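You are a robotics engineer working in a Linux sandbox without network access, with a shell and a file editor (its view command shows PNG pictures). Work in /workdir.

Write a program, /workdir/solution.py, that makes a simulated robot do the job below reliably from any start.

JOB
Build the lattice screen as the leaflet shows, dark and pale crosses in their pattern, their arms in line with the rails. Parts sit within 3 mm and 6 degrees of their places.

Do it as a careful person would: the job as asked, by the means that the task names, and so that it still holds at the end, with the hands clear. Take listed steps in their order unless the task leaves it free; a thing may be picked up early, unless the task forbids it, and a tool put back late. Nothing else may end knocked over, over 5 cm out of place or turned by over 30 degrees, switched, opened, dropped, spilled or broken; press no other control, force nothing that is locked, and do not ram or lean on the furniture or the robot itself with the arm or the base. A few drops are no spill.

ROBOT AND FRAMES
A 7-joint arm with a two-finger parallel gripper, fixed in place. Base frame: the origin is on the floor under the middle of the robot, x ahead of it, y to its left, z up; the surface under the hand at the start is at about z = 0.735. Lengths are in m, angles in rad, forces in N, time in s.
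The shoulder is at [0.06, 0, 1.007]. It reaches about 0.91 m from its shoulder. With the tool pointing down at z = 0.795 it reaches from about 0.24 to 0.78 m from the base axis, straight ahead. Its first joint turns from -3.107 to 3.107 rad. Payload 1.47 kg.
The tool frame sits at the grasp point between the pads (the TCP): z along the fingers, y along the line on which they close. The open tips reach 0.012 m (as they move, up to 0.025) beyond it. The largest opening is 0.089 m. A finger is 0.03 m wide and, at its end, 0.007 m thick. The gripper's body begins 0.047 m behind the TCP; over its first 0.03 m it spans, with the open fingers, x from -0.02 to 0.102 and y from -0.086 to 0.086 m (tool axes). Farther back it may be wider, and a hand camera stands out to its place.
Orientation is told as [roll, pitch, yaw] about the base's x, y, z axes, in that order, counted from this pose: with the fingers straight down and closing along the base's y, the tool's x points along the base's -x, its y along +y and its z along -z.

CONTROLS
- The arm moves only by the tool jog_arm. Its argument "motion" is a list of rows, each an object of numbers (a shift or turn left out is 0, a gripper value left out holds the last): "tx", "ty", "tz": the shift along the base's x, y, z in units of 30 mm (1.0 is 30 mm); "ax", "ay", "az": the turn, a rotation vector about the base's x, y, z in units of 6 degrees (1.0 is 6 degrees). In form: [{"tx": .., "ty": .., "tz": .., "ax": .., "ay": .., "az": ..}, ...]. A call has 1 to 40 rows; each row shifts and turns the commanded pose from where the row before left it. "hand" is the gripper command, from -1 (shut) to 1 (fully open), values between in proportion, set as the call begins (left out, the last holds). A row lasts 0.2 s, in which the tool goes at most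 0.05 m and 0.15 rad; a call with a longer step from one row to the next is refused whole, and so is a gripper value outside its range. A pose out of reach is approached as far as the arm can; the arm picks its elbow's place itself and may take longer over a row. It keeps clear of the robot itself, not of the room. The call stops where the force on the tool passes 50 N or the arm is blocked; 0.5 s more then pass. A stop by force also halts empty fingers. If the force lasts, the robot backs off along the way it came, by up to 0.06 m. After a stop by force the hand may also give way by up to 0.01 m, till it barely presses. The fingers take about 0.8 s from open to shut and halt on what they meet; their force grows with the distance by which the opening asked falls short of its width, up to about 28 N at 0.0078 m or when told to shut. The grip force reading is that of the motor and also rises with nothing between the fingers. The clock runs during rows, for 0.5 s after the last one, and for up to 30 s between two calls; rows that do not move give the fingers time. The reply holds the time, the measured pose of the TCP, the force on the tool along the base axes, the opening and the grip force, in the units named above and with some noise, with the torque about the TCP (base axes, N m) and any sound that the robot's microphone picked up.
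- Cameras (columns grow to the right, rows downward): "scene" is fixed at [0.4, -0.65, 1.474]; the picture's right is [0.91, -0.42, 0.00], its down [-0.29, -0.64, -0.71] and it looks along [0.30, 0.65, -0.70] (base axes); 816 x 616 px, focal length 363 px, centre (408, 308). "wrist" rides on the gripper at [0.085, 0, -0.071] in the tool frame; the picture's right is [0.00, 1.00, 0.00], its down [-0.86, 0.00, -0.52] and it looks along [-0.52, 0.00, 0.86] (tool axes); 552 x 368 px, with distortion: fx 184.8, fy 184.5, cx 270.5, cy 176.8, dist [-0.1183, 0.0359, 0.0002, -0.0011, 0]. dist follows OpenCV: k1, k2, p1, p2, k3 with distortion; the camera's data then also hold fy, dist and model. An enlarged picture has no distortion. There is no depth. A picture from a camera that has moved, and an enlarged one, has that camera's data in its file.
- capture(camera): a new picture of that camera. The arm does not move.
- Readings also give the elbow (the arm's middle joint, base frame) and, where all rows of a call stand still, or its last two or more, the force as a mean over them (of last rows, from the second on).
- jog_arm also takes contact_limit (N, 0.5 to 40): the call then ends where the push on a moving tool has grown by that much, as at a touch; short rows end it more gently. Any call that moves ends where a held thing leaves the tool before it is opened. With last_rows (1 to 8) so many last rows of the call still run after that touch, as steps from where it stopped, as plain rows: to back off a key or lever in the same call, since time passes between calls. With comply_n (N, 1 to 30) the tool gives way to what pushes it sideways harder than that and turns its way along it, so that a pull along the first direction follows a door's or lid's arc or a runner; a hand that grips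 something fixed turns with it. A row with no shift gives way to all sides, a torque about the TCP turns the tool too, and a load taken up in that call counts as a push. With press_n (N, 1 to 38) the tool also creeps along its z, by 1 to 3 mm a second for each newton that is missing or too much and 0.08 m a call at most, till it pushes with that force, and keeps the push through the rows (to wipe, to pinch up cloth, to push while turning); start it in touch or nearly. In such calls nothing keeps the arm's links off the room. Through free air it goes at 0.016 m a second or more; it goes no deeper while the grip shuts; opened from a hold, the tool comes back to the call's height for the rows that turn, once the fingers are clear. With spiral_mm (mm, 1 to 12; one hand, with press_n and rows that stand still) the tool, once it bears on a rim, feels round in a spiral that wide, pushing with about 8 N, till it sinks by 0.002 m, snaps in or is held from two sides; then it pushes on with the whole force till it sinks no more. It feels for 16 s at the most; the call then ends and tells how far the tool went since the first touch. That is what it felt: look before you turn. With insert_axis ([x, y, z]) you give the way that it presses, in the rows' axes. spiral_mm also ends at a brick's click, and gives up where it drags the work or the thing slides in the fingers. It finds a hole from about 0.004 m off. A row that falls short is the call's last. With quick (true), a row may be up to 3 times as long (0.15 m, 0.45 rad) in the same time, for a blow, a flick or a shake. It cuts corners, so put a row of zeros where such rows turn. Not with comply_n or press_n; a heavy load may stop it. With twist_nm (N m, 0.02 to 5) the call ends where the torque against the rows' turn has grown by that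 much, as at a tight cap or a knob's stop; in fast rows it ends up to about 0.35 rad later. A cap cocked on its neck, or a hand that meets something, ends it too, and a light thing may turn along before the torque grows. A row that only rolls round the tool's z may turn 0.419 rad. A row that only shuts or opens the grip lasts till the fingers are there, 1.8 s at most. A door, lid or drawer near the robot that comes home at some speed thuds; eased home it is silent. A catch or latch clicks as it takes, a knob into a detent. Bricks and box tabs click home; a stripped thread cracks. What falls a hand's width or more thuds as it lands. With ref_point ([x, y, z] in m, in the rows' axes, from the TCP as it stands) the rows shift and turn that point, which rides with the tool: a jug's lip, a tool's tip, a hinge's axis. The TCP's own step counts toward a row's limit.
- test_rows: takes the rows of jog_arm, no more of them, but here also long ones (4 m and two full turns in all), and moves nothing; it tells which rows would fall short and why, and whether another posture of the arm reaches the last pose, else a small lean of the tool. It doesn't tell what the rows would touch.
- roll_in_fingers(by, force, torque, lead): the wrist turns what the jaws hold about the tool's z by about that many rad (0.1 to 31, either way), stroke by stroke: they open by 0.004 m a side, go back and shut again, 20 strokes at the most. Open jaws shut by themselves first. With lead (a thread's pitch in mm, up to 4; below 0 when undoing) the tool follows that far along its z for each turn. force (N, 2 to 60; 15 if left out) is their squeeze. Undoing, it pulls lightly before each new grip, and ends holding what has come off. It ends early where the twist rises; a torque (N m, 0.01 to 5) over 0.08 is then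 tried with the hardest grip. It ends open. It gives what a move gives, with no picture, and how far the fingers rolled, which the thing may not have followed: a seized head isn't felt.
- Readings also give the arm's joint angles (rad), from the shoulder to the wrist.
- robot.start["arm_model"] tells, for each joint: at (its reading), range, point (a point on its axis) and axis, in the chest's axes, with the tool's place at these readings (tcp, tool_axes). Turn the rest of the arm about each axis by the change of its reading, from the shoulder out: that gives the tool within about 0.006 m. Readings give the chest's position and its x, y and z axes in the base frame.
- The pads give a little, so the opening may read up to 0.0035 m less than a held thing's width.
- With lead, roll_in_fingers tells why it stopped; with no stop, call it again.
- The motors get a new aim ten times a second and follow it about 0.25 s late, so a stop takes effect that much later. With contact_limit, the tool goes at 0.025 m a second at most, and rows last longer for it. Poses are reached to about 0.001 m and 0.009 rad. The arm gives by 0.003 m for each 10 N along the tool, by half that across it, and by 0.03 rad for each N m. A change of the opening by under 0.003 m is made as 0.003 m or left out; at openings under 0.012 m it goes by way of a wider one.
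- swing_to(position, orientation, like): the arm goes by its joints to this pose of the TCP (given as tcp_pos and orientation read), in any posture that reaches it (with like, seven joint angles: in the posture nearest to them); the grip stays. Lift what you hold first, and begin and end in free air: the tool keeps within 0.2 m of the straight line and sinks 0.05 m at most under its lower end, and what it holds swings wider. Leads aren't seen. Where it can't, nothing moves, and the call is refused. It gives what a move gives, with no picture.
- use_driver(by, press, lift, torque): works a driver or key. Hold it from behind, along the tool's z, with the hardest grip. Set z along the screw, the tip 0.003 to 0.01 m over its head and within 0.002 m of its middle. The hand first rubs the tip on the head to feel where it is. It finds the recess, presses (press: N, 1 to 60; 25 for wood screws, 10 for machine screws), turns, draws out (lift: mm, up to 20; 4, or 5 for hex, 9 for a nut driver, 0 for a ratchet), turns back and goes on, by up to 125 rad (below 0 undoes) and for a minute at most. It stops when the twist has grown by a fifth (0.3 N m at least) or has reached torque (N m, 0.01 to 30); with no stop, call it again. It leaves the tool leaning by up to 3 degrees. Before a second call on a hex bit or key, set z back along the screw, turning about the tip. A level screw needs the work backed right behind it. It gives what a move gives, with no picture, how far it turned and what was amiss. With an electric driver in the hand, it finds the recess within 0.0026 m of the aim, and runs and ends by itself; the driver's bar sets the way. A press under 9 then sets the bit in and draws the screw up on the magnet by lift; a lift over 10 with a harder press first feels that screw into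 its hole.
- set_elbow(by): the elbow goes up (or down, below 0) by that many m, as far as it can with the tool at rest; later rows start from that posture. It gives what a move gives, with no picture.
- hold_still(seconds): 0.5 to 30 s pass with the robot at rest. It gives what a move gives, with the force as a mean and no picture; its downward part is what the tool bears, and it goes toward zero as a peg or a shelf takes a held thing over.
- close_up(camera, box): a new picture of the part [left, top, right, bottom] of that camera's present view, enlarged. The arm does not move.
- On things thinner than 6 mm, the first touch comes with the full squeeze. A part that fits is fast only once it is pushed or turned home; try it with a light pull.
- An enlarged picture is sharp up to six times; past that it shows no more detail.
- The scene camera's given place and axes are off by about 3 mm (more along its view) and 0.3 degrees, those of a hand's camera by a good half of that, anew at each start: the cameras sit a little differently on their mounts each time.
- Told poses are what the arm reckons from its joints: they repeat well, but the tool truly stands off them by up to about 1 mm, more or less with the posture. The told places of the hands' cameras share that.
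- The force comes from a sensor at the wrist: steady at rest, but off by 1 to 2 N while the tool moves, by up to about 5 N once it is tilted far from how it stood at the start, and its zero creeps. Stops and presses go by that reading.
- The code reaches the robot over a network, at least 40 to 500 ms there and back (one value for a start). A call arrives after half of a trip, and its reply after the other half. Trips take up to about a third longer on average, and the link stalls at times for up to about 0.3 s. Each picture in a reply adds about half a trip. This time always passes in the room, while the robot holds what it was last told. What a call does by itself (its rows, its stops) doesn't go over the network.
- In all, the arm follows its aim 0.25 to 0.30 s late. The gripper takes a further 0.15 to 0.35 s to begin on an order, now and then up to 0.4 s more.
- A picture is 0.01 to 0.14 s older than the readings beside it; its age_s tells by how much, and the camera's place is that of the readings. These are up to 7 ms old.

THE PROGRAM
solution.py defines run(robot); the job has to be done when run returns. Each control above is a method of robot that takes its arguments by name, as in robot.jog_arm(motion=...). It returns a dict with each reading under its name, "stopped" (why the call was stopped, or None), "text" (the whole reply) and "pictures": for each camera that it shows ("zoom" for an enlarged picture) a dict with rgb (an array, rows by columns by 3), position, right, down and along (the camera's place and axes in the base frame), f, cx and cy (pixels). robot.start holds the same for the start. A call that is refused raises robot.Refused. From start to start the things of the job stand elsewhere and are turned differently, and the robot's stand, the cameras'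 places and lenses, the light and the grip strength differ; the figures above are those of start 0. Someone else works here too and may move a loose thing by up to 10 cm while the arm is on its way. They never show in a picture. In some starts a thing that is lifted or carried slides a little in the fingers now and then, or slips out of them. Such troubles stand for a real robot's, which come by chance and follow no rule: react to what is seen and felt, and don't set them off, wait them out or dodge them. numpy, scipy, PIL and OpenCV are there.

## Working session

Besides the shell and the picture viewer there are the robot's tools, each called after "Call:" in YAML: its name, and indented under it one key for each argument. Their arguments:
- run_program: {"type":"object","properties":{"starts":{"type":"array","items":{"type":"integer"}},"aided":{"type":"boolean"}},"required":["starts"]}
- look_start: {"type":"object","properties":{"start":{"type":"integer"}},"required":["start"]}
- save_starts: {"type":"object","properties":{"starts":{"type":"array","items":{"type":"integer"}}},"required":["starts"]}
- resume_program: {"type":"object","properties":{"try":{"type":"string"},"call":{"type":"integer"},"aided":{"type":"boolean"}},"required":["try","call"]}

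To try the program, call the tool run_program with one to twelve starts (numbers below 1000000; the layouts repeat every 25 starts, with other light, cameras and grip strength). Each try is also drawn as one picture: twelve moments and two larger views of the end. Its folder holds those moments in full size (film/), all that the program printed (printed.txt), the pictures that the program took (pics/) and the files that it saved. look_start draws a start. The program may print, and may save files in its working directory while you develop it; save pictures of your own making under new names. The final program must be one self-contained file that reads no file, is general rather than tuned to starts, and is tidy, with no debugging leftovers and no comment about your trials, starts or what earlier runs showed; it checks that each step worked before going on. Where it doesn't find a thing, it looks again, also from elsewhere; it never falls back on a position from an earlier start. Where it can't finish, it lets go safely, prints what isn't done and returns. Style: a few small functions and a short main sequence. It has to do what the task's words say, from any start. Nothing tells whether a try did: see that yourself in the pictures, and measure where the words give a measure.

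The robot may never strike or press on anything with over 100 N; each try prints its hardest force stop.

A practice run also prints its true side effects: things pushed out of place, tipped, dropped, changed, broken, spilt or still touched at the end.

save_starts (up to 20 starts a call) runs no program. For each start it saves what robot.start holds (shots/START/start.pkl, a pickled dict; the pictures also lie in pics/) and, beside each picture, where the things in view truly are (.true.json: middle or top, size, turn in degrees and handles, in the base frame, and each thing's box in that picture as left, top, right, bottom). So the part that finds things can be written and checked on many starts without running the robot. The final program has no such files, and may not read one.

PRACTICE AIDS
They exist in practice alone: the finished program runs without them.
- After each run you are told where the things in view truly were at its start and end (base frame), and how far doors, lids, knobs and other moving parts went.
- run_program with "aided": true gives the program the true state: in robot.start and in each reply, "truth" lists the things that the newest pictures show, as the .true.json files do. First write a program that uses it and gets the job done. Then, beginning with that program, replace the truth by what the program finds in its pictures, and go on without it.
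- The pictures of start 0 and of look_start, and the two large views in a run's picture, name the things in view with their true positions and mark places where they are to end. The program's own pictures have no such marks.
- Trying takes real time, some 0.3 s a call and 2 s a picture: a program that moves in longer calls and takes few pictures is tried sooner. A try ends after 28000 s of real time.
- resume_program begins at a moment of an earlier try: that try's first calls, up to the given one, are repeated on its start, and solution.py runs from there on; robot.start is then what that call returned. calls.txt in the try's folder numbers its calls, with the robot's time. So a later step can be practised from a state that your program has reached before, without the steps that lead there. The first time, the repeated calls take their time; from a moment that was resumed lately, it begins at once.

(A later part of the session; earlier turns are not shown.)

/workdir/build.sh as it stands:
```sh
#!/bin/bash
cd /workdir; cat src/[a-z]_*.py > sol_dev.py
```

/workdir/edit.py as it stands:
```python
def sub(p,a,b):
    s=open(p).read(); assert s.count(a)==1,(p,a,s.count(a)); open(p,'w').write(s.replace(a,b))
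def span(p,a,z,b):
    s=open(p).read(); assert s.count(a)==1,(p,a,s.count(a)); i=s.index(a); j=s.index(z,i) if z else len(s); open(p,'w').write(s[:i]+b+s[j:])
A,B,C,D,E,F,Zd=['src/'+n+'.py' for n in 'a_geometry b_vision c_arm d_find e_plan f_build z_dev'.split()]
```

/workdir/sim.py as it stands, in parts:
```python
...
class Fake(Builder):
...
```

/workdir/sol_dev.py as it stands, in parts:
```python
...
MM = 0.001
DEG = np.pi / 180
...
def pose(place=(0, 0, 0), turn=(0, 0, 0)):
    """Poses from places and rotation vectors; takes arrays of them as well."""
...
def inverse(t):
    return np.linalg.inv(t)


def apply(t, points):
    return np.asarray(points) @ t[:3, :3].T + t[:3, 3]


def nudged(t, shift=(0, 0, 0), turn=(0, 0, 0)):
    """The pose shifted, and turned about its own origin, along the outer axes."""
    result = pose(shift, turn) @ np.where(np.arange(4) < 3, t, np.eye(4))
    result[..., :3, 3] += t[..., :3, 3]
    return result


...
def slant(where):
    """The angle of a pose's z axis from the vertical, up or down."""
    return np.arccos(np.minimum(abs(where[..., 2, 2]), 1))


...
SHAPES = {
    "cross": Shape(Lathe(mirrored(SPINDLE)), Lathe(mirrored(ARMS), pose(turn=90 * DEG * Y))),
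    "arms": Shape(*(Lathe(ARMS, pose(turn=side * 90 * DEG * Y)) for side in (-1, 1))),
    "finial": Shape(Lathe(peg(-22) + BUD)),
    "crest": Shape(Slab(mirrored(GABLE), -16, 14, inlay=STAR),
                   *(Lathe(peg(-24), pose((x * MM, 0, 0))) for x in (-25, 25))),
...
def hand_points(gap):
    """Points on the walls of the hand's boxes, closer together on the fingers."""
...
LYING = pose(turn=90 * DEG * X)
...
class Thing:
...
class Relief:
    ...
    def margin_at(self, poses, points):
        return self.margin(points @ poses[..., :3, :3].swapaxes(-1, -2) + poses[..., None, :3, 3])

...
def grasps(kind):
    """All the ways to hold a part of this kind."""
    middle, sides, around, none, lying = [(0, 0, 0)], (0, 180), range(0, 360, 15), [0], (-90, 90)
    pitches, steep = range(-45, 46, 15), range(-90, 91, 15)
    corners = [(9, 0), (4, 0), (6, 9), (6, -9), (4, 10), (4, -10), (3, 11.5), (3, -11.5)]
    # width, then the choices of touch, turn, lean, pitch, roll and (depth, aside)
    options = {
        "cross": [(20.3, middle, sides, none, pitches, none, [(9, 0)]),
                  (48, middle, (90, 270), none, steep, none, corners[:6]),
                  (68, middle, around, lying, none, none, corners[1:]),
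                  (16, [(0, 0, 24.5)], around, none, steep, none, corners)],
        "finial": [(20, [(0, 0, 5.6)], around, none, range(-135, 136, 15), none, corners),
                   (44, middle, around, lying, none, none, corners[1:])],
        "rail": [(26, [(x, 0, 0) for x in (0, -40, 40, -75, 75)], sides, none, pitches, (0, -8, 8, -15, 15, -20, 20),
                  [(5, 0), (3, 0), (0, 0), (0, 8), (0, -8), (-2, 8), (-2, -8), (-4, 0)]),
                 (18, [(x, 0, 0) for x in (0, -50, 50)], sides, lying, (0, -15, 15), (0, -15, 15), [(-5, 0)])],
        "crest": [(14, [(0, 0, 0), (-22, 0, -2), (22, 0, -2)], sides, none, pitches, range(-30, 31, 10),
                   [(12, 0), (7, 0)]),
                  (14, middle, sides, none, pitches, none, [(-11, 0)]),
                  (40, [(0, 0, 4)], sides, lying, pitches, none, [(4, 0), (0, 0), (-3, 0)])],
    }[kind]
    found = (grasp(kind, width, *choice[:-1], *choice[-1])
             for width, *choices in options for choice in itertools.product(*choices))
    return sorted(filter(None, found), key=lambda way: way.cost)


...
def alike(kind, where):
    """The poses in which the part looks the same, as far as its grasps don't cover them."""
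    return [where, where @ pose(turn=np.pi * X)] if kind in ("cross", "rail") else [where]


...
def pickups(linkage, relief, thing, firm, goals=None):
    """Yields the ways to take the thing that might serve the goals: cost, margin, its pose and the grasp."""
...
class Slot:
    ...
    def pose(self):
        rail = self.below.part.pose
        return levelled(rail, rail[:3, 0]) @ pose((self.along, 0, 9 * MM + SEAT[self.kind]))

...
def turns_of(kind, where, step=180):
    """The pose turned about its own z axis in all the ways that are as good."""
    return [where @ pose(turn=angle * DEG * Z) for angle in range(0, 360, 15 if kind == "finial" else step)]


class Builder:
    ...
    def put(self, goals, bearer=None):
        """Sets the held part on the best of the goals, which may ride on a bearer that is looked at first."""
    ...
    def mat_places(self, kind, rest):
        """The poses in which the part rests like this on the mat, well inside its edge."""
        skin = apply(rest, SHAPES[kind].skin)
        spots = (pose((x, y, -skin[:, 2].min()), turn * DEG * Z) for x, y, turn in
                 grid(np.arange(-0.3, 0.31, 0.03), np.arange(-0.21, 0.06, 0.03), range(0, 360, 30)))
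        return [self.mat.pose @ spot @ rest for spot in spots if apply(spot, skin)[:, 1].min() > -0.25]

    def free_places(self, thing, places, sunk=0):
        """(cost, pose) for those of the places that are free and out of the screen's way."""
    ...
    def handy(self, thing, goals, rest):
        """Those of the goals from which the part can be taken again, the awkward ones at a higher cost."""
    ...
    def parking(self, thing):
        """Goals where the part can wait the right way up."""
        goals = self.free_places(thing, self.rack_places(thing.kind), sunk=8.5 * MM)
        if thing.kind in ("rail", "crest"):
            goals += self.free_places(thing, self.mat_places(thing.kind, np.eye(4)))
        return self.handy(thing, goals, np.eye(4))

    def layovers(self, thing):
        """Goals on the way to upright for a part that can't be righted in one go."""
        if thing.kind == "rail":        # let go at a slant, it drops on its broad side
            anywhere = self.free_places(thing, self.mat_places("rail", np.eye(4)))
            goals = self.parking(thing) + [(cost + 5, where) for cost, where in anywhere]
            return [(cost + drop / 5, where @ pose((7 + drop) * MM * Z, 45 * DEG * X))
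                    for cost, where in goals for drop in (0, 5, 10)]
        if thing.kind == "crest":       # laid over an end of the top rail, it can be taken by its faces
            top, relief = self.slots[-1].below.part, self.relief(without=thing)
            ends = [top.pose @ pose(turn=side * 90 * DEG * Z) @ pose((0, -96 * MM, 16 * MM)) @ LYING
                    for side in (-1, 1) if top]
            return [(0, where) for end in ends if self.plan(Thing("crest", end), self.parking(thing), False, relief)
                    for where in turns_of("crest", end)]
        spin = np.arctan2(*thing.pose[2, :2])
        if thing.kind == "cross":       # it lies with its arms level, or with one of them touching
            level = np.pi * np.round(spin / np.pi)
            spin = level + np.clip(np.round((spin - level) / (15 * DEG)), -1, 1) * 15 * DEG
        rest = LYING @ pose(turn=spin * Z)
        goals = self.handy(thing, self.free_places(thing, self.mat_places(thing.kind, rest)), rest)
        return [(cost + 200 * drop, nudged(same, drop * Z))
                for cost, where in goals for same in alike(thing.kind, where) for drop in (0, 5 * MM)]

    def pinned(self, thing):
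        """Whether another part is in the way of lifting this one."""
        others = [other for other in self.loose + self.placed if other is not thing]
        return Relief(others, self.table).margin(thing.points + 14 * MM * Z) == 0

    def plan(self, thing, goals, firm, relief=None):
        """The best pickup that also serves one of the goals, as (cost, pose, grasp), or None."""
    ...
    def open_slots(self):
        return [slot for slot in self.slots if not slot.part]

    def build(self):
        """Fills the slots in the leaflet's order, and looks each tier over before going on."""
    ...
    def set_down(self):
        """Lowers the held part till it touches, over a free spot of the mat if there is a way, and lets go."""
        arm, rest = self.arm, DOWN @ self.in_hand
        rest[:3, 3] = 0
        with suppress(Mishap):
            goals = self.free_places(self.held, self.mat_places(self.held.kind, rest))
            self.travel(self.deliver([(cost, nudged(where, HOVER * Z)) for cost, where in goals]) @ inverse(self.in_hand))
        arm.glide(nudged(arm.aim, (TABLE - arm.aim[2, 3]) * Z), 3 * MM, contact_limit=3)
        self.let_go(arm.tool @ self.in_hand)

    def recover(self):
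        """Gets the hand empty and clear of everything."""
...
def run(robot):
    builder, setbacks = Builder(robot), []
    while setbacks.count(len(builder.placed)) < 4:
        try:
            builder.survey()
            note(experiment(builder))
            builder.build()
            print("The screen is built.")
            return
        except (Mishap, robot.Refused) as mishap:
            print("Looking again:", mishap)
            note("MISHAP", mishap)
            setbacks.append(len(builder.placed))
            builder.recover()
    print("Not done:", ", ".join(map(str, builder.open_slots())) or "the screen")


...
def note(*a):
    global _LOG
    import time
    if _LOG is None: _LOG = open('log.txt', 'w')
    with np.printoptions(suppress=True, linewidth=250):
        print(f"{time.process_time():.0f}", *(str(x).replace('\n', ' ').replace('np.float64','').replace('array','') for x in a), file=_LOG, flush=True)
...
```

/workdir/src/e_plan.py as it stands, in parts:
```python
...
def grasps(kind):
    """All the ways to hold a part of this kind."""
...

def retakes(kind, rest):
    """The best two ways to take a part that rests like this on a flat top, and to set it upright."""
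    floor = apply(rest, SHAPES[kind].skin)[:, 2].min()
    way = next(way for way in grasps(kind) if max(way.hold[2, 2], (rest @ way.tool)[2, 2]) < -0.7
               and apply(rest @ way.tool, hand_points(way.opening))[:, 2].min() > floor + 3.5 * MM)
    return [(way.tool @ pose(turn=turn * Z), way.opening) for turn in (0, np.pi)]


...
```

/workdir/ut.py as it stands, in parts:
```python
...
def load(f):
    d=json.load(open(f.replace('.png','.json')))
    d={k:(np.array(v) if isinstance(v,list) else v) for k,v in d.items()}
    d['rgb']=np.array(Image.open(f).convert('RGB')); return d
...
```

```bash
cd /workdir; cat > /tmp/e1.py <<'EOF'
from edit import *
sub(F,'''        except (Mishap, robot.Refused) as mishap:
            print("Looking again:", mishap)
            note("MISHAP", mishap)
            setbacks.append(len(builder.placed))
            builder.recover()
''','''        except Exception as mishap:     # whatever went wrong, the hand is freed and all is looked at anew
            print("Looking again:", mishap)
            note("MISHAP", mishap, "" if isinstance(mishap, Mishap) else "BUG " + __import__("traceback").format_exc())
            setbacks.append(len(builder.placed))
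            builder.recover()
''')
sub(F,'''        with suppress(Mishap):
            if self.holding:
                self.put(self.parking(self.held))
        with suppress(Mishap):
            if self.holding:
                self.set_down()
''','''        for way_out in (lambda: self.put(self.parking(self.held)), self.set_down):
            with suppress(Exception):
                if self.holding:
                    way_out()
''')
EOF
python /tmp/e1.py; ./build.sh; cp sol_dev.py solution.py; rm -rf src_v4; cp -r src src_v4
```

```text
(no output)
```

Call:
run_program:
  starts: [10,25,31,36,34,33]

```text
start 10: the program ran to its end; ended at 1303 s after 865 calls; force stops 0; side effects: none; picture: runs/015_start10/film.png
truly, at the start (base frame, m): dark turned cross middle [0.24, 0.481, 0.778], turned -81.0 degrees; pale turned cross middle [0.546, 0.048, 0.778], turned 39.0 degrees; pale turned cross middle [0.443, 0.085, 0.778], turned 104.0 degrees; dark turned cross middle [0.195, 0.325, 0.778], turned 170.0 degrees; lattice rail middle [0.213, 0.595, 0.753], turned -45.0 degrees; pale turned cross middle [0.312, 0.33, 0.778], turned -148.0 degrees; dark turned cross middle [0.273, 0.262, 0.778], turned -62.0 degrees; dark turned cross middle [0.336, 0.281, 0.778], turned 48.0 degrees; pale turned cross middle [0.491, 0.054, 0.778], turned 41.0 degrees; lattice rail middle [0.263, 0.645, 0.753], turned -45.0 degrees; dark turned cross middle [0.084, 0.61, 0.778], turned -98.0 degrees; pale turned cross middle [0.546, 0.191, 0.778], turned 140.0 degrees; pale turned cross middle [0.495, 0.144, 0.778], turned 143.0 degrees; dark turned cross middle [0.016, 0.554, 0.778], turned 84.0 degrees; lattice rail middle [0.588, 0.221,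 0.753], turned -45.0 degrees; arched crest middle [0.653, 0.265, 0.772], turned -115.0 degrees
truly, at the end (base frame, m): dark turned cross middle [0.348, 0.461, 0.804], turned -45.0 degrees; pale turned cross middle [0.383, 0.427, 0.944], turned -44.0 degrees; dark turned cross middle [0.383, 0.426, 0.874], turned 135.0 degrees; lattice rail middle [0.4, 0.409, 0.979], turned 135.0 degrees; pale turned cross middle [0.454, 0.355, 0.874], turned 135.0 degrees; dark turned cross middle [0.453, 0.356, 0.944], turned -44.0 degrees; dark turned cross middle [0.347, 0.461, 0.944], turned 135.0 degrees; pale turned cross middle [0.418, 0.391, 0.944], turned -45.0 degrees; lattice rail middle [0.4, 0.409, 0.909], turned -45.0 degrees; dark turned cross middle [0.418, 0.391, 0.874], turned -45.0 degrees; pale turned cross middle [0.347, 0.461, 0.874], turned 135.0 degrees; lattice rail middle [0.401, 0.408, 0.839], turned -45.0 degrees; arched crest middle [0.397, 0.258, 0.751], turned -104.0 degrees; turned finial middle [0.82, 0.162, 0.745], turned -121.0 degrees; hose connector middle [-0.115, 0.839, 0.769], turned -45.0 degrees
Looking again: experiment
Looking again: no crest can be taken
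Looking again: no crest can be taken
Looking again: no crest can be taken
Looking again: no crest can be taken
Not done: crest, finial, finial

start 25: the program ran to its end; ended at 1093 s after 671 calls; force stops 0; side effects: none; picture: runs/015_start25/film.png
truly, at the start (base frame, m): dark turned cross middle [0.152, 0.474, 0.762], turned -49.0 degrees; pale turned cross middle [0.564, 0.031, 0.778], turned 135.0 degrees; pale turned cross middle [0.405, 0.234, 0.778], turned 94.0 degrees; dark turned cross middle [0.228, 0.461, 0.782], turned -150.0 degrees; lattice rail middle [0.213, 0.595, 0.753], turned -45.0 degrees; pale turned cross middle [0.759, 0.233, 0.778], turned 138.0 degrees; dark turned cross middle [0.032, 0.501, 0.778], turned -109.0 degrees; dark turned cross middle [0.346, 0.337, 0.778], turned -140.0 degrees; pale turned cross middle [0.334, 0.211, 0.778], turned -107.0 degrees; lattice rail middle [0.263, 0.645, 0.753], turned -45.0 degrees; dark turned cross middle [0.205, 0.361, 0.778], turned 31.0 degrees; pale turned cross middle [0.404, 0.127, 0.778], turned -138.0 degrees; pale turned cross middle [0.301, 0.272, 0.778], turned -177.0 degrees; dark turned cross middle [0.073, 0.627, 0.778], turned 102.0 degrees; lattice rail middle [0.631, 0.142, 0.753], turned -88.0 degrees; arched crest middle [0.484, 0.453, 0.768], turned -20.0 degrees
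truly, at the end (base frame, m): dark turned cross middle [0.454, 0.354, 0.944], turned -45.0 degrees; pale turned cross middle [0.384, 0.426, 0.944], turned 135.0 degrees; pale turned cross middle [0.383, 0.426, 0.804], turned 135.0 degrees; dark turned cross middle [0.454, 0.355, 0.804], turned 135.0 degrees; lattice rail middle [0.401, 0.408, 0.839], turned -45.0 degrees; pale turned cross middle [0.419, 0.39, 0.944], turned 135.0 degrees; dark turned cross middle [0.419, 0.39, 0.874], turned -45.0 degrees; dark turned cross middle [0.348, 0.461, 0.804], turned 136.0 degrees; pale turned cross middle [0.454, 0.354, 0.874], turned -46.0 degrees; lattice rail middle [0.401, 0.408, 0.909], turned -46.0 degrees; dark turned cross middle [0.384, 0.426, 0.874], turned -45.0 degrees; pale turned cross middle [0.349, 0.461, 0.874], turned 135.0 degrees; pale turned cross middle [0.418, 0.39, 0.804], turned 136.0 degrees; dark turned cross middle [0.349, 0.461, 0.944], turned 135.0 degrees; lattice rail middle [0.402, 0.408, 0.979], turned -46.0 degrees; arched crest middle [0.402, 0.408, 1.004], turned -46.0 degrees
The screen is built.

start 31: the program ran to its end; ended at 1067 s after 626 calls; force stops 0; side effects: none; picture: runs/015_start31/film.png
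truly, at the start (base frame, m): dark turned cross middle [0.515, 0.309, 0.778], turned 18.0 degrees; pale turned cross middle [0.362, 0.306, 0.778], turned 149.0 degrees; pale turned cross middle [0.462, 0.243, 0.778], turned 167.0 degrees; dark turned cross middle [0.438, 0.394, 0.778], turned -154.0 degrees; lattice rail middle [0.319, 0.631, 0.753], turned -45.0 degrees; pale turned cross middle [0.639, 0.258, 0.76], turned -36.0 degrees; dark turned cross middle [0.156, 0.656, 0.769], turned -161.0 degrees; dark turned cross middle [0.283, 0.406, 0.778], turned 41.0 degrees; pale turned cross middle [0.576, 0.19, 0.778], turned -60.0 degrees; lattice rail middle [0.358, 0.761, 0.753], turned -60.0 degrees; dark turned cross middle [0.457, 0.345, 0.778], turned -150.0 degrees; pale turned cross middle [0.356, 0.384, 0.778], turned 98.0 degrees; pale turned cross middle [0.716, 0.17, 0.778], turned 142.0 degrees; dark turned cross middle [0.194, 0.465, 0.778], turned -59.0 degrees; lattice rail middle [0.694, 0.256, 0.753], turned -45.0 degrees; arched crest middle [0.761, 0.305, 0.772], turned -139.0 degrees
truly, at the end (base frame, m): dark turned cross middle [0.454, 0.497, 0.804], turned -44.0 degrees; pale turned cross middle [0.525, 0.427, 0.944], turned 135.0 degrees; pale turned cross middle [0.525, 0.426, 0.804], turned 135.0 degrees; dark turned cross middle [0.56, 0.39, 0.804], turned 135.0 degrees; lattice rail middle [0.507, 0.444, 0.839], turned -45.0 degrees; pale turned cross middle [0.454, 0.497, 0.874], turned 135.0 degrees; dark turned cross middle [0.454, 0.497, 0.944], turned 135.0 degrees; dark turned cross middle [0.525, 0.426, 0.874], turned -45.0 degrees; pale turned cross middle [0.56, 0.391, 0.874], turned -45.0 degrees; lattice rail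 middle [0.507, 0.444, 0.979], turned -45.0 degrees; dark turned cross middle [0.489, 0.462, 0.874], turned 135.0 degrees; pale turned cross middle [0.489, 0.461, 0.804], turned 135.0 degrees; pale turned cross middle [0.489, 0.462, 0.944], turned 136.0 degrees; dark turned cross middle [0.56, 0.391, 0.944], turned -45.0 degrees; lattice rail middle [0.507, 0.444, 0.909], turned -45.0 degrees; arched crest middle [0.507, 0.445, 1.004], turned 135.0 degrees
The screen is built.

start 36: the program ran to its end; ended at 1200 s after 607 calls; force stops 0; side effects: none; picture: runs/015_start36/film.png
truly, at the start (base frame, m): dark turned cross middle [0.25, 0.304, 0.778], turned -87.0 degrees; pale turned cross middle [0.401, 0.238, 0.778], turned -51.0 degrees; pale turned cross middle [0.189, 0.363, 0.778], turned -130.0 degrees; dark turned cross middle [0.012, 0.704, 0.778], turned 56.0 degrees; lattice rail middle [0.143, 0.666, 0.753], turned -45.0 degrees; pale turned cross middle [0.409, 0.148, 0.778], turned 7.0 degrees; dark turned cross middle [0.132, 0.524, 0.778], turned -143.0 degrees; dark turned cross middle [0.147, 0.467, 0.778], turned 71.0 degrees; pale turned cross middle [0.254, 0.405, 0.778], turned 10.0 degrees; lattice rail middle [0.192, 0.716, 0.753], turned -45.0 degrees; dark turned cross middle [0.12, 0.403, 0.778], turned -79.0 degrees; pale turned cross middle [0.338, 0.3, 0.778], turned -91.0 degrees; pale turned cross middle [0.451, 0.088, 0.778], turned 62.0 degrees; dark turned cross middle [-0.004, 0.519, 0.778], turned 136.0 degrees; lattice rail middle [0.547, 0.265, 0.753], turned -42.0 degrees; arched crest middle [0.641, 0.37, 0.768], turned -66.0 degrees
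truly, at the end (base frame, m): dark turned cross middle [0.312, 0.497, 0.874], turned -46.0 degrees; pale turned cross middle [0.277, 0.533, 0.874], turned -45.0 degrees; pale turned cross middle [0.383, 0.426, 0.874], turned -45.0 degrees; dark turned cross middle [0.383, 0.426, 0.944], turned 134.0 degrees; lattice rail middle [0.33, 0.479, 0.839], turned -45.0 degrees; pale turned cross middle [0.312, 0.497, 0.944], turned -45.0 degrees; dark turned cross middle [0.383, 0.425, 0.804], turned 134.0 degrees; dark turned cross middle [0.277, 0.532, 0.804], turned 135.0 degrees; pale turned cross middle [0.312, 0.496, 0.804], turned -45.0 degrees; lattice rail middle [0.33, 0.48, 0.979], turned -45.0 degrees; dark turned cross middle [0.348, 0.461, 0.874], turned -45.0 degrees; pale turned cross middle [0.348, 0.461, 0.804], turned -45.0 degrees; pale turned cross middle [0.348, 0.462, 0.944], turned 135.0 degrees; dark turned cross middle [0.277, 0.532, 0.944], turned 135.0 degrees; lattice rail middle [0.33, 0.479, 0.909], turned -45.0 degrees; arched crest middle [0.33, 0.48, 1.004], turned -45.0 degrees
The screen is built.

start 34: the program ran to its end; ended at 1209 s after 726 calls; force stops 0; side effects: none; picture: runs/015_start34/film.png
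truly, at the start (base frame, m): dark turned cross middle [0.439, 0.327, 0.778], turned -73.0 degrees; pale turned cross middle [0.667, 0.192, 0.778], turned -12.0 degrees; pale turned cross middle [0.526, 0.201, 0.778], turned 51.0 degrees; dark turned cross middle [0.214, 0.387, 0.778], turned 174.0 degrees; lattice rail middle [0.16, 0.727, 0.753], turned 126.0 degrees; pale turned cross middle [0.356, 0.271, 0.778], turned 66.0 degrees; dark turned cross middle [0.135, 0.653, 0.778], turned 86.0 degrees; dark turned cross middle [0.311, 0.571, 0.778], turned 48.0 degrees; pale turned cross middle [0.489, 0.27, 0.782], turned -45.0 degrees; lattice rail middle [0.278, 0.753, 0.753], turned 156.0 degrees; dark turned cross middle [0.268, 0.407, 0.778], turned 151.0 degrees; pale turned cross middle [0.561, 0.254, 0.778], turned -7.0 degrees; pale turned cross middle [0.651, 0.125, 0.778], turned -90.0 degrees; dark turned cross middle [0.339, 0.356, 0.778], turned -30.0 degrees; lattice rail middle [0.818, 0.272, 0.753], turned -104.0 degrees; arched crest middle [0.527, 0.506, 0.768], turned 119.0 degrees
truly, at the end (base frame, m): dark turned cross middle [0.49, 0.391, 0.804], turned -45.0 degrees; pale turned cross middle [0.418, 0.462, 0.944], turned -45.0 degrees; pale turned cross middle [0.454, 0.426, 0.804], turned 135.0 degrees; dark turned cross middle [0.454, 0.426, 0.874], turned 135.0 degrees; lattice rail middle [0.436, 0.444, 0.839], turned 135.0 degrees; pale turned cross middle [0.383, 0.497, 0.874], turned 135.0 degrees; dark turned cross middle [0.49, 0.391, 0.944], turned 135.0 degrees; dark turned cross middle [0.383, 0.497, 0.804], turned -45.0 degrees; pale turned cross middle [0.419, 0.462, 0.804], turned -45.0 degrees; lattice rail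 middle [0.436, 0.444, 0.909], turned 135.0 degrees; dark turned cross middle [0.383, 0.497, 0.944], turned 135.0 degrees; pale turned cross middle [0.454, 0.427, 0.944], turned -45.0 degrees; pale turned cross middle [0.49, 0.391, 0.874], turned -45.0 degrees; dark turned cross middle [0.419, 0.462, 0.874], turned -46.0 degrees; lattice rail middle [0.436, 0.444, 0.979], turned -45.0 degrees; arched crest middle [0.437, 0.444, 1.004], turned 135.0 degrees
The screen is built.

start 33: the program ran to its end; ended at 1287 s after 738 calls; force stops 0; side effects: none; picture: runs/015_start33/film.png
truly, at the start (base frame, m): dark turned cross middle [0.121, 0.616, 0.778], turned 47.0 degrees; pale turned cross middle [0.299, 0.243, 0.778], turned -61.0 degrees; pale turned cross middle [0.499, 0.177, 0.778], turned -88.0 degrees; dark turned cross middle [0.22, 0.37, 0.778], turned 70.0 degrees; lattice rail middle [-0.011, 0.766, 0.753], turned -8.0 degrees; pale turned cross middle [0.387, 0.149, 0.778], turned -46.0 degrees; dark turned cross middle [-0.116, 0.741, 0.745], turned 39.0 degrees; dark turned cross middle [0.146, 0.48, 0.778], turned -121.0 degrees; pale turned cross middle [0.435, 0.219, 0.758], turned 93.0 degrees; lattice rail middle [0.186, 0.776, 0.753], turned -46.0 degrees; dark turned cross middle [0.076, 0.644, 0.778], turned -9.0 degrees; pale turned cross middle [0.145, 0.401, 0.778], turned -163.0 degrees; pale turned cross middle [0.283, 0.347, 0.778], turned 39.0 degrees; dark turned cross middle [-0.069, 0.607, 0.778], turned -96.0 degrees; lattice rail middle [0.482, 0.327, 0.753], turned -45.0 degrees; arched crest middle [0.403, 0.533, 0.768], turned 124.0 degrees
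truly, at the end (base frame, m): dark turned cross middle [0.313, 0.497, 0.874], turned 135.0 degrees; pale turned cross middle [0.242, 0.567, 0.874], turned -45.0 degrees; pale turned cross middle [0.277, 0.532, 0.944], turned -45.0 degrees; dark turned cross middle [0.348, 0.461, 0.804], turned 135.0 degrees; lattice rail middle [0.295, 0.514, 0.979], turned -45.0 degrees; pale turned cross middle [0.313, 0.497, 0.804], turned -45.0 degrees; dark turned cross middle [0.348, 0.462, 0.944], turned -45.0 degrees; dark turned cross middle [0.242, 0.567, 0.804], turned -45.0 degrees; pale turned cross middle [0.313, 0.496, 0.944], turned 136.0 degrees; lattice rail middle [0.295, 0.514, 0.909], turned -45.0 degrees; dark turned cross middle [0.277, 0.532, 0.874], turned -45.0 degrees; pale turned cross middle [0.348, 0.461, 0.874], turned 135.0 degrees; pale turned cross middle [0.277, 0.532, 0.804], turned -46.0 degrees; dark turned cross middle [0.242, 0.567, 0.944], turned -45.0 degrees; lattice rail middle [0.295, 0.514, 0.839], turned -45.0 degrees; arched crest middle [0.295, 0.514, 1.004], turned 135.0 degrees
The screen is built.
```

```bash
cd /workdir; for s in 25 31 36 34 33; do echo == $s; grep -E "MISHAP|SLID|OFF COURSE|BUG" runs/015_start$s/log.txt | cut -c1-200; grep -E "MISFIT" runs/015_start$s/log.txt | tail -5 | cut -c1-100;  grep INSPECT runs/015_start$s/log.txt | grep -c False; done; echo; grep -E "PICK|CARRY|MISHAP|found|missing" runs/015_start10/log.txt | tail -60 | cut -c1-160
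```

```text
== 25
203 MISFIT finial 0.3 0.3 [0.4544 0.3548 1.0021]
203 MISFIT finial 0.4 0.1 [0.3493 0.4615 1.002 ]
203 MISFIT crest 0.4 0.5 [0.4022 0.4081 1.0041]
203 MISFIT rail 0.5 1.3 [0.4021 0.4084 0.9791]
203 MISFIT dark cross 0.3 0.3 [0.4544 0.3544 0.9442]
0
== 31
164 held crest ((0.69), ([-0.2,  0.2, -0.1]), ([ 0.1, -0.2, -0.2])) ((0.76), ([-0.2, -0.1,  2. ]), ([-0. , -3.3,  0.2])) SLID
173 MISFIT finial 0.7 0.2 [0.561 0.392 1.002]
173 MISFIT finial 0.6 0.3 [0.4539 0.4972 1.0021]
173 MISFIT crest 0.7 0.8 [0.507  0.4447 1.0041]
173 MISFIT rail 0.2 0.9 [0.5077 0.445  0.9789]
173 MISFIT dark cross 0.4 0.8 [0.5606 0.3921 0.9441]
0
== 36
93 held rail ((0.56), ([-0.1,  0.2,  0.7]), ([ 0. , -0.5,  0.1])) ((0.87), ([-0.5,  0.2,  2.2]), ([ 0.1, -0. , -0. ])) SLID
132 held cross ((0.53), ([-0.1, -0.3, -1. ]), ([-0.2,  0.4,  1.2])) ((0.73), ([-0.2, -0.3, -1. ]), ([-0.2,  0.2, 10. ])) SLID
146 held rail ((0.49), ([-0.2, -0.2,  0.3]), ([-0. , -1.6,  0. ])) ((0.87), ([-0.1, -0.3,  2.8]), ([-0. ,  0.1,  0.1])) SLID
159 MISFIT finial 0.1 0.4 [0.3823 0.4258 1.0013]
159 MISFIT finial 0.5 0.1 [0.2765 0.5329 1.0011]
159 MISFIT crest 0.5 1.4 [0.3292 0.4795 1.0032]
159 MISFIT rail 0.9 1.0 [0.3296 0.4796 0.9783]
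159 MISFIT dark cross 0.7 0.8 [0.3824 0.4261 0.9436]
0
== 34
271 held rail ((0.54), ([-0.2, -0.2, -0.2]), ([-0.4,  0.1, -0.1])) ((0.81), ([ 0.6,  0.3, -4. ]), ([0.1, 2.2, 0.2])) SLID
289 MISFIT finial 0.5 0.2 [0.4887 0.3908 1.0023]
289 MISFIT finial 0.7 0.0 [0.3823 0.4974 1.0024]
289 MISFIT crest 0.5 0.9 [0.4356 0.4437 1.0044]
289 MISFIT rail 0.6 1.1 [0.4357 0.4443 0.9794]
289 MISFIT dark cross 0.5 0.7 [0.4889 0.3912 0.9445]
0
== 33
123 held rail ((0.63), ([ 0.1,  0. , -0.5]), ([ 0.1, -1.1, -0.3])) ((0.95), ([ 0.4, -0.1, -2.4]), ([ 0.6,  0.1, -0.4])) SLID
172 held rail ((0.66), ([-0.1, -0.1,  0.3]), ([ 1.8,  0.1, -0.1])) ((0.76), ([-0.1, -0.7,  0.6]), ([ 4.9, -0.2, -0.1])) SLID
173 held rail ((0.71), ([ 0.1, -0.3,  0. ]), ([-0.3, -0. , -0. ])) ((0.9), ([ 0.3, -1.2, -0.8]), ([6.1, 0.3, 0. ])) SLID
210 MISFIT finial 0.8 0.3 [0.3472 0.4607 1.0023]
210 MISFIT finial 0.5 0.5 [0.2408 0.5666 1.0022]
211 MISFIT crest 0.9 0.7 [0.2943 0.5135 1.0043]
211 MISFIT rail 0.3 1.1 [0.2941 0.5141 0.9793]
211 MISFIT dark cross 0.3 0.2 [0.3471 0.4613 0.9446]
0

63 found 9 cross True [0.1954 0.3253 0.7779] 0.49 0 54
63 found 9 cross False [0.491  0.0536 0.7779] 0.49 0 164
63 found 9 cross False [0.5461 0.1908 0.7785] 0.49 0 192
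63 found 9 cross True [0.0846 0.6102 0.7777] 0.48 0 42
63 found 9 cross False [0.4429 0.0847 0.7779] 0.48 0 170
63 found 9 cross False [0.4952 0.144  0.7776] 0.48 0 159
63 found 9 cross False [0.5462 0.0479 0.778 ] 0.48 0 180
63 found 9 finial False [0.8205 0.1616 0.7445] 0.61 90 0
63 found 9 finial False [0.5838 0.3004 0.7653] 0.59 0 0
63 found 9 crest False [0.6536 0.2642 0.7719] 0.77 0 0
63 found 9 rail False [0.5887 0.2206 0.7529] 0.93 2 0
63 found 9 rail False [0.2635 0.6451 0.7529] 0.89 1 0
63 found 9 rail False [0.214  0.5956 0.7529] 0.86 1 0
63 missing []
64 PICK crest False [0.6536 0.2642 0.7719] firm True rolled False cost -0.23 0.014 0.028 slant 0
69 PICK rail False [0.214  0.5956 0.7534] firm False rolled False cost 2.1 0.026 0.038 slant 1
71 MISHAP experiment 
107 found 9 crest False [0.397  0.2576 0.7514] 0.7 90 0
107 found 9 rail False [0.1753 0.6062 0.7531] 0.88 1 0
107 missing []
108 CARRY crest [0.397 0.258 0.751] 34 False
108 CARRY crest [0.397 0.258 0.751] 0 False
111 CARRY finial [0.584 0.3   0.766] 256 True
111 PICK finial False [0.5836 0.3002 0.7659] firm True rolled False cost -0.33 0.02 0.034 slant 1
115 PICK cross True [0.2407 0.4807 0.7779] firm True rolled False cost -0.33 0.0203 0.034 slant 0
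120 PICK cross False [0.4427 0.0847 0.7779] firm True rolled False cost -0.33 0.0203 0.034 slant 0
124 PICK cross False [0.546  0.1907 0.7779] firm True rolled False cost -0.33 0.0203 0.034 slant 0
129 PICK cross True [0.0164 0.5536 0.7779] firm True rolled False cost -0.33 0.0203 0.034 slant 0
135 PICK rail False [0.5885 0.2205 0.7535] firm True rolled False cost 0.33 0.026 0.038 slant 2
138 PICK cross False [0.495  0.144  0.7779] firm True rolled False cost -0.33 0.0203 0.034 slant 0
143 PICK cross True [0.1952 0.325  0.7779] firm True rolled False cost -0.33 0.0203 0.034 slant 0
147 PICK cross True [0.0845 0.6101 0.7779] firm True rolled False cost -0.33 0.0203 0.034 slant 0
153 PICK cross False [0.3118 0.3301 0.7779] firm True rolled False cost -0.33 0.0203 0.034 slant 0
158 PICK rail False [0.2635 0.6447 0.7532] firm True rolled False cost 0.33 0.026 0.038 slant 1
162 PICK cross True [0.3358 0.2804 0.7779] firm True rolled False cost -0.33 0.0203 0.034 slant 0
166 PICK cross False [0.546  0.0479 0.7779] firm True rolled False cost -0.33 0.0203 0.034 slant 0
170 PICK cross False [0.4909 0.0536 0.7779] firm True rolled False cost -0.33 0.0203 0.034 slant 0
174 PICK cross True [0.273  0.2616 0.7779] firm True rolled False cost -0.33 0.0203 0.034 slant 0
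178 PICK rail False [0.1753 0.6062 0.7532] firm True rolled False cost 0.33 0.026 0.038 slant 1
182 CARRY crest [0.397 0.258 0.751] 439 False
183 CARRY crest [0.397 0.258 0.751] 4 False
183 MISHAP no crest can be taken 
188 missing []
188 CARRY crest [0.397 0.258 0.751] 439 False
190 CARRY crest [0.397 0.258 0.751] 4 False
191 CARRY crest [0.397 0.258 0.751] 439 False
193 CARRY crest [0.397 0.258 0.751] 4 False
193 MISHAP no crest can be taken 
197 missing []
198 CARRY crest [0.397 0.258 0.751] 439 False
200 CARRY crest [0.397 0.258 0.751] 4 False
201 CARRY crest [0.397 0.258 0.751] 439 False
203 CARRY crest [0.397 0.258 0.751] 4 False
203 MISHAP no crest can be taken 
207 missing []
208 CARRY crest [0.397 0.258 0.751] 439 False
210 CARRY crest [0.397 0.258 0.751] 4 False
211 CARRY crest [0.397 0.258 0.751] 439 False
213 CARRY crest [0.397 0.258 0.751] 4 False
213 MISHAP no crest can be taken 
```

View /workdir/runs/015_start10/film.png

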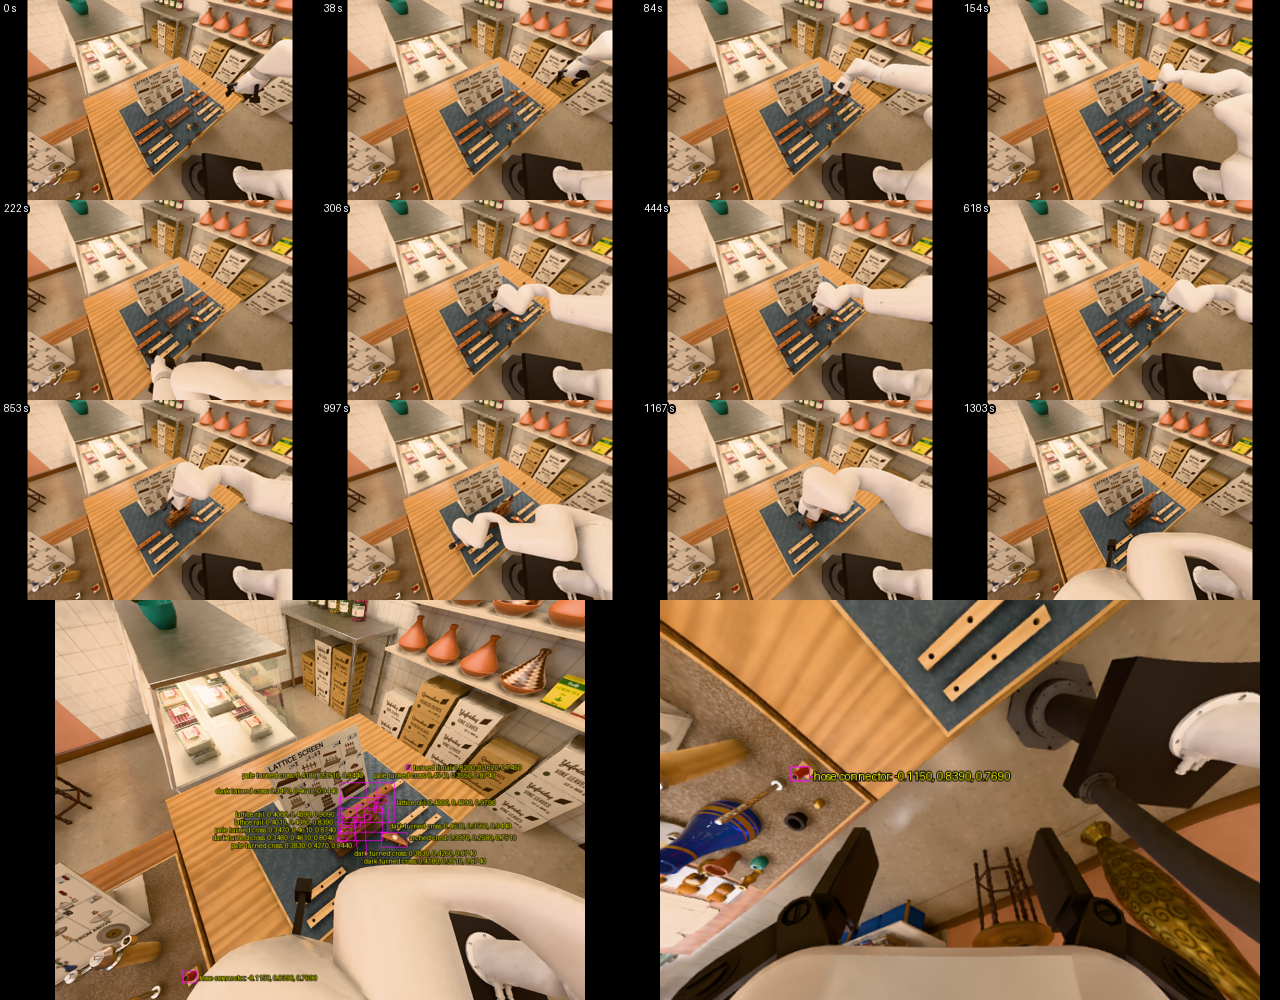

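```bash
cd /workdir; ls runs/015_start10/*.pkl; cat t_dbg.py; (OMP_NUM_THREADS=1 python t_cov.py crest lying 30 1 > a.txt 2>&1 &) ; OMP_NUM_THREADS=1 timeout 500 python t_cov.py rail lying 25 1 > b.txt 2>&1; sleep 60; cat a.txt b.txt | cut -c1-200
```

```text
runs/015_start10/lay001.pkl
runs/015_start10/lay026.pkl
runs/015_start10/lay157.pkl
runs/015_start10/lay166.pkl
runs/015_start10/lay175.pkl
from sim import *
s=int(sys.argv[1]); b=Fake(s)
for kind,h in (('crest',0.007),('rail',0.013)):
    th=min((x for x in b.loose if x.kind==kind),key=b.distance_from_screen); b.loose.remove(th)
    g=b.free_places(th,b.mat_places(kind,LYING)); g=[w for _,w in g if b.distance_from_screen(Thing(kind,w))>0.13]; th.pose=g[np.random.default_rng(s).integers(len(g))]; b.loose.append(th)
try: b.build()
except Mishap as m: print(m)
slot=b.open_slots()[0]
for th in filter(slot.takes,b.loose):
    rel=b.relief(without=th); goals=b.layovers(th)
    print(th.kind, apply(inverse(b.foot.pose),th.place).round(3), round(slant(th.pose)/DEG), 'goals',len(goals),'pinned',b.pinned(th),'pickups',[(round(c,1),m,w.width,round(slant(wh@w.tool)/DEG)) for c,m,wh,w in itertools.islice(pickups(b.linkage,rel,th,False),6)])
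    if th.kind=='crest':
        top=b.slots[-1].below.part
        for side in (-1,1):
            end=top.pose @ pose(turn=side * 90 * DEG * Z) @ pose((0, -96 * MM, 16 * MM)) @ LYING
            print(side,[(round(c,1),m,w.width,w.rolled,round(slant(wh@w.tool)/DEG)) for c,m,wh,w in itertools.islice(pickups(b.linkage,rel,Thing('crest',end),False),8)], bool(b.plan(Thing('crest',end),b.parking(th),False,rel)))
cv2.imwrite(f'dbg{s}.png',top_(b)[...,::-1]) if 0 else None
import sim; cv2.imwrite(f'dbg{s}.png',sim.top(b)[...,::-1])
if th.kind=='rail':
    print('with goals',[(round(c,1),m) for c,m,wh,w in itertools.islice(pickups(b.linkage,rel,th,False,goals),6)])
    for c,m,wh,w in itertools.islice(pickups(b.linkage,rel,th,False),4):
        tools=np.array([g for _,g in goals])@w.hold; cs=workable(b.linkage,rel,tools,RETREAT)
        print(w.hold[:3].round(2).tolist(), np.unique((slant(tools)/DEG).round()), np.unique(tools[:,2,2].round(1)), np.isfinite(cs).sum(), [leeway(rel,t,w) for t in tools[np.isfinite(cs)][:10]])
FAIL k 15 u -0.120 v 0.090 a 235 r 0.729 axis-vs-radial 136 no crest can be taken []
FAIL k 15 u -0.158 v 0.017 a 71 r 0.666 axis-vs-radial -33 no crest can be taken []
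FAIL k 15 u -0.268 v 0.136 a 140 r 0.737 axis-vs-radial 25 no crest can be taken []
FAIL k 15 u -0.191 v -0.042 a 339 r 0.498 axis-vs-radial -140 no crest can be taken []
FAIL k 15 u -0.215 v 0.099 a 159 r 0.752 axis-vs-radial 36 no crest can be taken []
FAIL k 15 u 0.415 v 0.068 a 249 r 0.702 axis-vs-radial -169 no crest can be taken []
FAIL k 15 u -0.476 v -0.174 a 347 r 0.606 axis-vs-radial -163 no crest can be taken []
crest lying bad 7 of 30 189 s
rail lying bad 0 of 25 157 s
```

```bash
cd /workdir; cat > /tmp/e1.py <<'EOF'
from edit import *
span(E,'def retakes(kind, rest):','    return [(way.tool @ pose(turn=turn * Z)','''def retakes(kind, rest):
    """The best two ways to take a part that rests like this on a flat top, to set it upright if that can be."""
    floor = apply(rest, SHAPES[kind].skin)[:, 2].min()
    way = next(way for way in sorted(grasps(kind), key=lambda way: way.hold[2, 2] > -0.7)
               if (rest @ way.tool)[2, 2] < -0.7
               and apply(rest @ way.tool, hand_points(way.opening))[:, 2].min() > floor + 3.5 * MM)
''')
EOF
cat edit.py; python /tmp/e1.py; grep -n -A9 "^def retakes" src/e_plan.py
```

```text
def sub(p,a,b):
    s=open(p).read(); assert s.count(a)==1,(p,a,s.count(a)); open(p,'w').write(s.replace(a,b))
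def span(p,a,z,b):
    s=open(p).read(); assert s.count(a)==1,(p,a,s.count(a)); i=s.index(a); j=s.index(z,i) if z else len(s); open(p,'w').write(s[:i]+b+s[j:])
A,B,C,D,E,F,Zd=['src/'+n+'.py' for n in 'a_geometry b_vision c_arm d_find e_plan f_build z_dev'.split()]
110:def retakes(kind, rest):
111-    """The best two ways to take a part that rests like this on a flat top, to set it upright if that can be."""
112-    floor = apply(rest, SHAPES[kind].skin)[:, 2].min()
113-    way = next(way for way in sorted(grasps(kind), key=lambda way: way.hold[2, 2] > -0.7)
114-               if (rest @ way.tool)[2, 2] < -0.7
115-               and apply(rest @ way.tool, hand_points(way.opening))[:, 2].min() > floor + 3.5 * MM)
116-    return [(way.tool @ pose(turn=turn * Z), way.opening) for turn in (0, np.pi)]
117-
118-
119-def alike(kind, where):
```

```bash
cd /workdir; cat > /tmp/e1.py <<'EOF'
from edit import *
span(F,'''        if thing.kind == "crest":       # laid over an end''','    def pinned(self','''        spin, goals = np.arctan2(*thing.pose[2, :2]), []
        if thing.kind == "cross":       # it lies with its arms level, or with one of them touching
            level = np.pi * np.round(spin / np.pi)
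            spin = level + np.clip(np.round((spin - level) / (15 * DEG)), -1, 1) * 15 * DEG
        if thing.kind == "crest":       # laid over an end of the top rail, it can be taken by its faces
            top, relief = self.slots[-1].below.part, self.relief(without=thing)
            spin = np.pi * np.round(spin / np.pi)
            ends = [top.pose @ pose(turn=side * 90 * DEG * Z) @ pose((0, -96 * MM, 16 * MM)) @ LYING
                    for side in (-1, 1) if top]
            goals = [(-5, where) for end in ends if self.plan(Thing("crest", end), self.parking(thing), False, relief)
                     for where in turns_of("crest", end)]
        rest = LYING @ pose(turn=spin * Z)
        places = self.handy(thing, self.free_places(thing, self.mat_places(thing.kind, rest)), rest)
        return goals + [(cost + 200 * drop, nudged(same, drop * Z))
                        for cost, where in places for same in alike(thing.kind, where) for drop in (0, 5 * MM)]

''')
EOF
python /tmp/e1.py; ./build.sh; cat > t_l15.py <<'EOF'
import sim
from sim import *
sim.layout=lambda s: pickle.load(open(sys.argv[1],'rb'))
b=Fake(10); msg=''
try: b.build()
except Mishap as m: msg=m
print(len(b.open_slots()),msg,*b.story)
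EOF
(OMP_NUM_THREADS=1 python t_cov.py crest lying 30 1 > a.txt 2>&1 &) ; OMP_NUM_THREADS=1 python t_l15.py runs/015_start10/lay026.pkl; sleep 200; cat a.txt | cut -c1-200
```

```text
3 no crest can be taken fin1/8>P0/14 cro0/14>S0/22 cro0/14>S0/14 cro0/8>S0/14 cro0/14>S0/14 rai2/8>S0/8 cro0/14>S0/22 cro0/22>S0/14 cro0/14>S0/14 cro0/4>S0/14 rai1/8>S0/8 cro0/14>S0/22 cro0/8>S0/14 cro0/14>S0/14 cro0/22>S0/14 rai1/8>S0/8
FAIL k 15 u -0.158 v 0.017 a 71 r 0.666 axis-vs-radial -33 no crest can be taken []
FAIL k 15 u -0.268 v 0.136 a 140 r 0.737 axis-vs-radial 25 no crest can be taken []
FAIL k 15 u -0.191 v -0.042 a 339 r 0.498 axis-vs-radial -140 no crest can be taken []
```

```bash
cd /workdir; cat a.txt | cut -c1-200; cat > t_d15.py <<'EOF'
import sim
from sim import *
sim.layout=lambda s: pickle.load(open('runs/015_start10/lay026.pkl','rb'))
b=Fake(10)
th=[t for t in b.loose if t.kind=='crest'][0]
rel=b.relief(without=th)
print(apply(inverse(b.foot.pose),th.place).round(3), b.pinned(th), len(b.layovers(th)))
print([(round(c,1),m,w.width,w.opening,round(slant(wh@w.tool)/DEG)) for c,m,wh,w in itertools.islice(pickups(b.linkage,rel,th,False),6)])
ws=[w for w in grasps('crest') if w.width>0.03 and (th.pose@w.tool)[2,2]<-0.9]
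for w in ws: print(round(w.opening,3), (th.pose@w.tool)[:3,3].round(3), rel.margin_at(th.pose@w.tool,hand_points(w.opening)), rel.margin_at(th.pose@w.tool,hand_points(w.width)))
w=ws[0]
cv2.imwrite('m.png',sim.top(b,[(th.pose@w.tool,w.opening)],px=900,centre=th.place,span=0.5)[...,::-1])
EOF
python t_d15.py
```

```text
FAIL k 15 u -0.158 v 0.017 a 71 r 0.666 axis-vs-radial -33 no crest can be taken []
FAIL k 15 u -0.268 v 0.136 a 140 r 0.737 axis-vs-radial 25 no crest can be taken []
FAIL k 15 u -0.191 v -0.042 a 339 r 0.498 axis-vs-radial -140 no crest can be taken []
FAIL k 15 u 0.415 v 0.068 a 249 r 0.702 axis-vs-radial -169 no crest can be taken []
FAIL k 15 u -0.476 v -0.174 a 347 r 0.606 axis-vs-radial -163 no crest can be taken []
crest lying bad 5 of 30 311 s
[ 0.103 -0.109 -0.018] False 26
[]
0.052 [0.401 0.257 0.771] 0.0 0.002
0.052 [0.401 0.257 0.771] 0.0 0.002
0.052 [0.401 0.257 0.775] 0.0 0.004
0.052 [0.401 0.257 0.775] 0.0 0.004
0.052 [0.4   0.252 0.77 ] 0.0 0.0
0.052 [0.402 0.262 0.77 ] 0.0 0.0
0.052 [0.402 0.262 0.77 ] 0.0 0.0
0.052 [0.4   0.252 0.77 ] 0.0 0.0
0.052 [0.401 0.257 0.778] 0.0 0.004
0.052 [0.401 0.257 0.778] 0.0 0.004
0.052 [0.399 0.251 0.774] 0.0 0.004
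0.052 [0.402 0.263 0.774] 0.0 0.004
0.052 [0.402 0.263 0.774] 0.0 0.004
0.052 [0.399 0.251 0.774] 0.0 0.004
0.052 [0.399 0.25  0.777] 0.0 0.004
0.052 [0.403 0.263 0.777] 0.0 0.004
0.052 [0.403 0.263 0.777] 0.0 0.004
0.052 [0.399 0.25  0.777] 0.0 0.004
```

View /workdir/m.png

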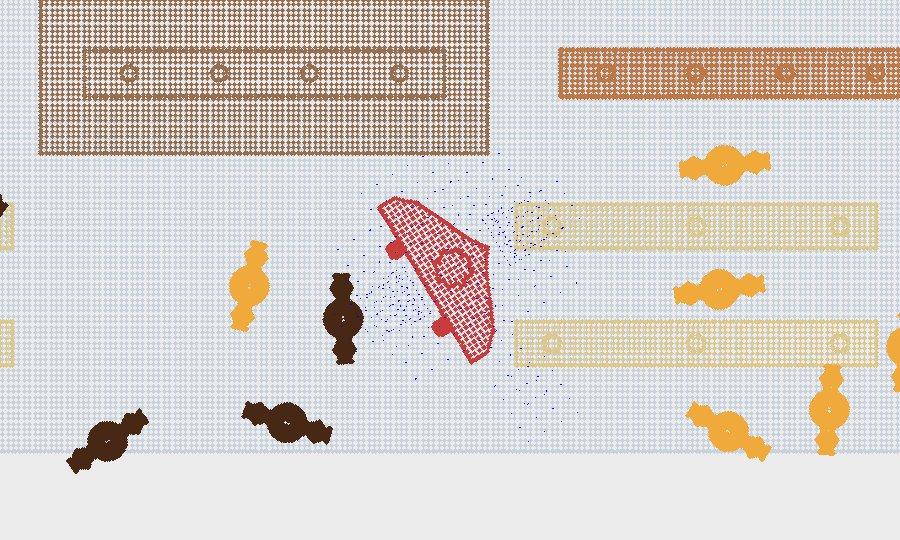

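```bash
cd /workdir; cat > /tmp/e1.py <<'EOF'
from edit import *
sub(E,"(40, [(0, 0, 4)], sides, lying, pitches, none, [(4, 0), (0, 0), (-3, 0)])","(40, [(0, 0, 4)], sides, lying, pitches, none, list(itertools.product((4, 0, -3), (0, 4, -4))))")
EOF
python /tmp/e1.py; ./build.sh; (OMP_NUM_THREADS=1 python t_cov.py crest lying 30 1 > a.txt 2>&1 &) ; OMP_NUM_THREADS=1 python t_l15.py runs/015_start10/lay026.pkl; sleep 280; cat a.txt | cut -c1-200
```

```text
3 no crest can be taken fin1/8>P0/14 cro0/14>S0/22 cro0/14>S0/14 cro0/8>S0/14 cro0/14>S0/14 rai2/8>S0/8 cro0/14>S0/22 cro0/22>S0/14 cro0/14>S0/14 cro0/4>S0/14 rai1/8>S0/8 cro0/14>S0/22 cro0/8>S0/14 cro0/14>S0/14 cro0/22>S0/14 rai1/8>S0/8
FAIL k 15 u -0.158 v 0.017 a 71 r 0.666 axis-vs-radial -33 no crest can be taken []
FAIL k 15 u -0.268 v 0.136 a 140 r 0.737 axis-vs-radial 25 no crest can be taken []
FAIL k 15 u -0.191 v -0.042 a 339 r 0.498 axis-vs-radial -140 no crest can be taken []
```

```bash
cd /workdir; cat > /tmp/e1.py <<'EOF'
from edit import *
sub(E,"(40, [(0, 0, 4)], sides, lying, pitches, none, list(itertools.product((4, 0, -3), (0, 4, -4))))","(40, [(0, 0, 4)], sides, lying, pitches, none, [(4, 0), (0, 0), (-3, 0)])")
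EOF
python /tmp/e1.py; ./build.sh; pkill -f t_cov; cp sol_dev.py solution.py
```

```text
(no output)
```

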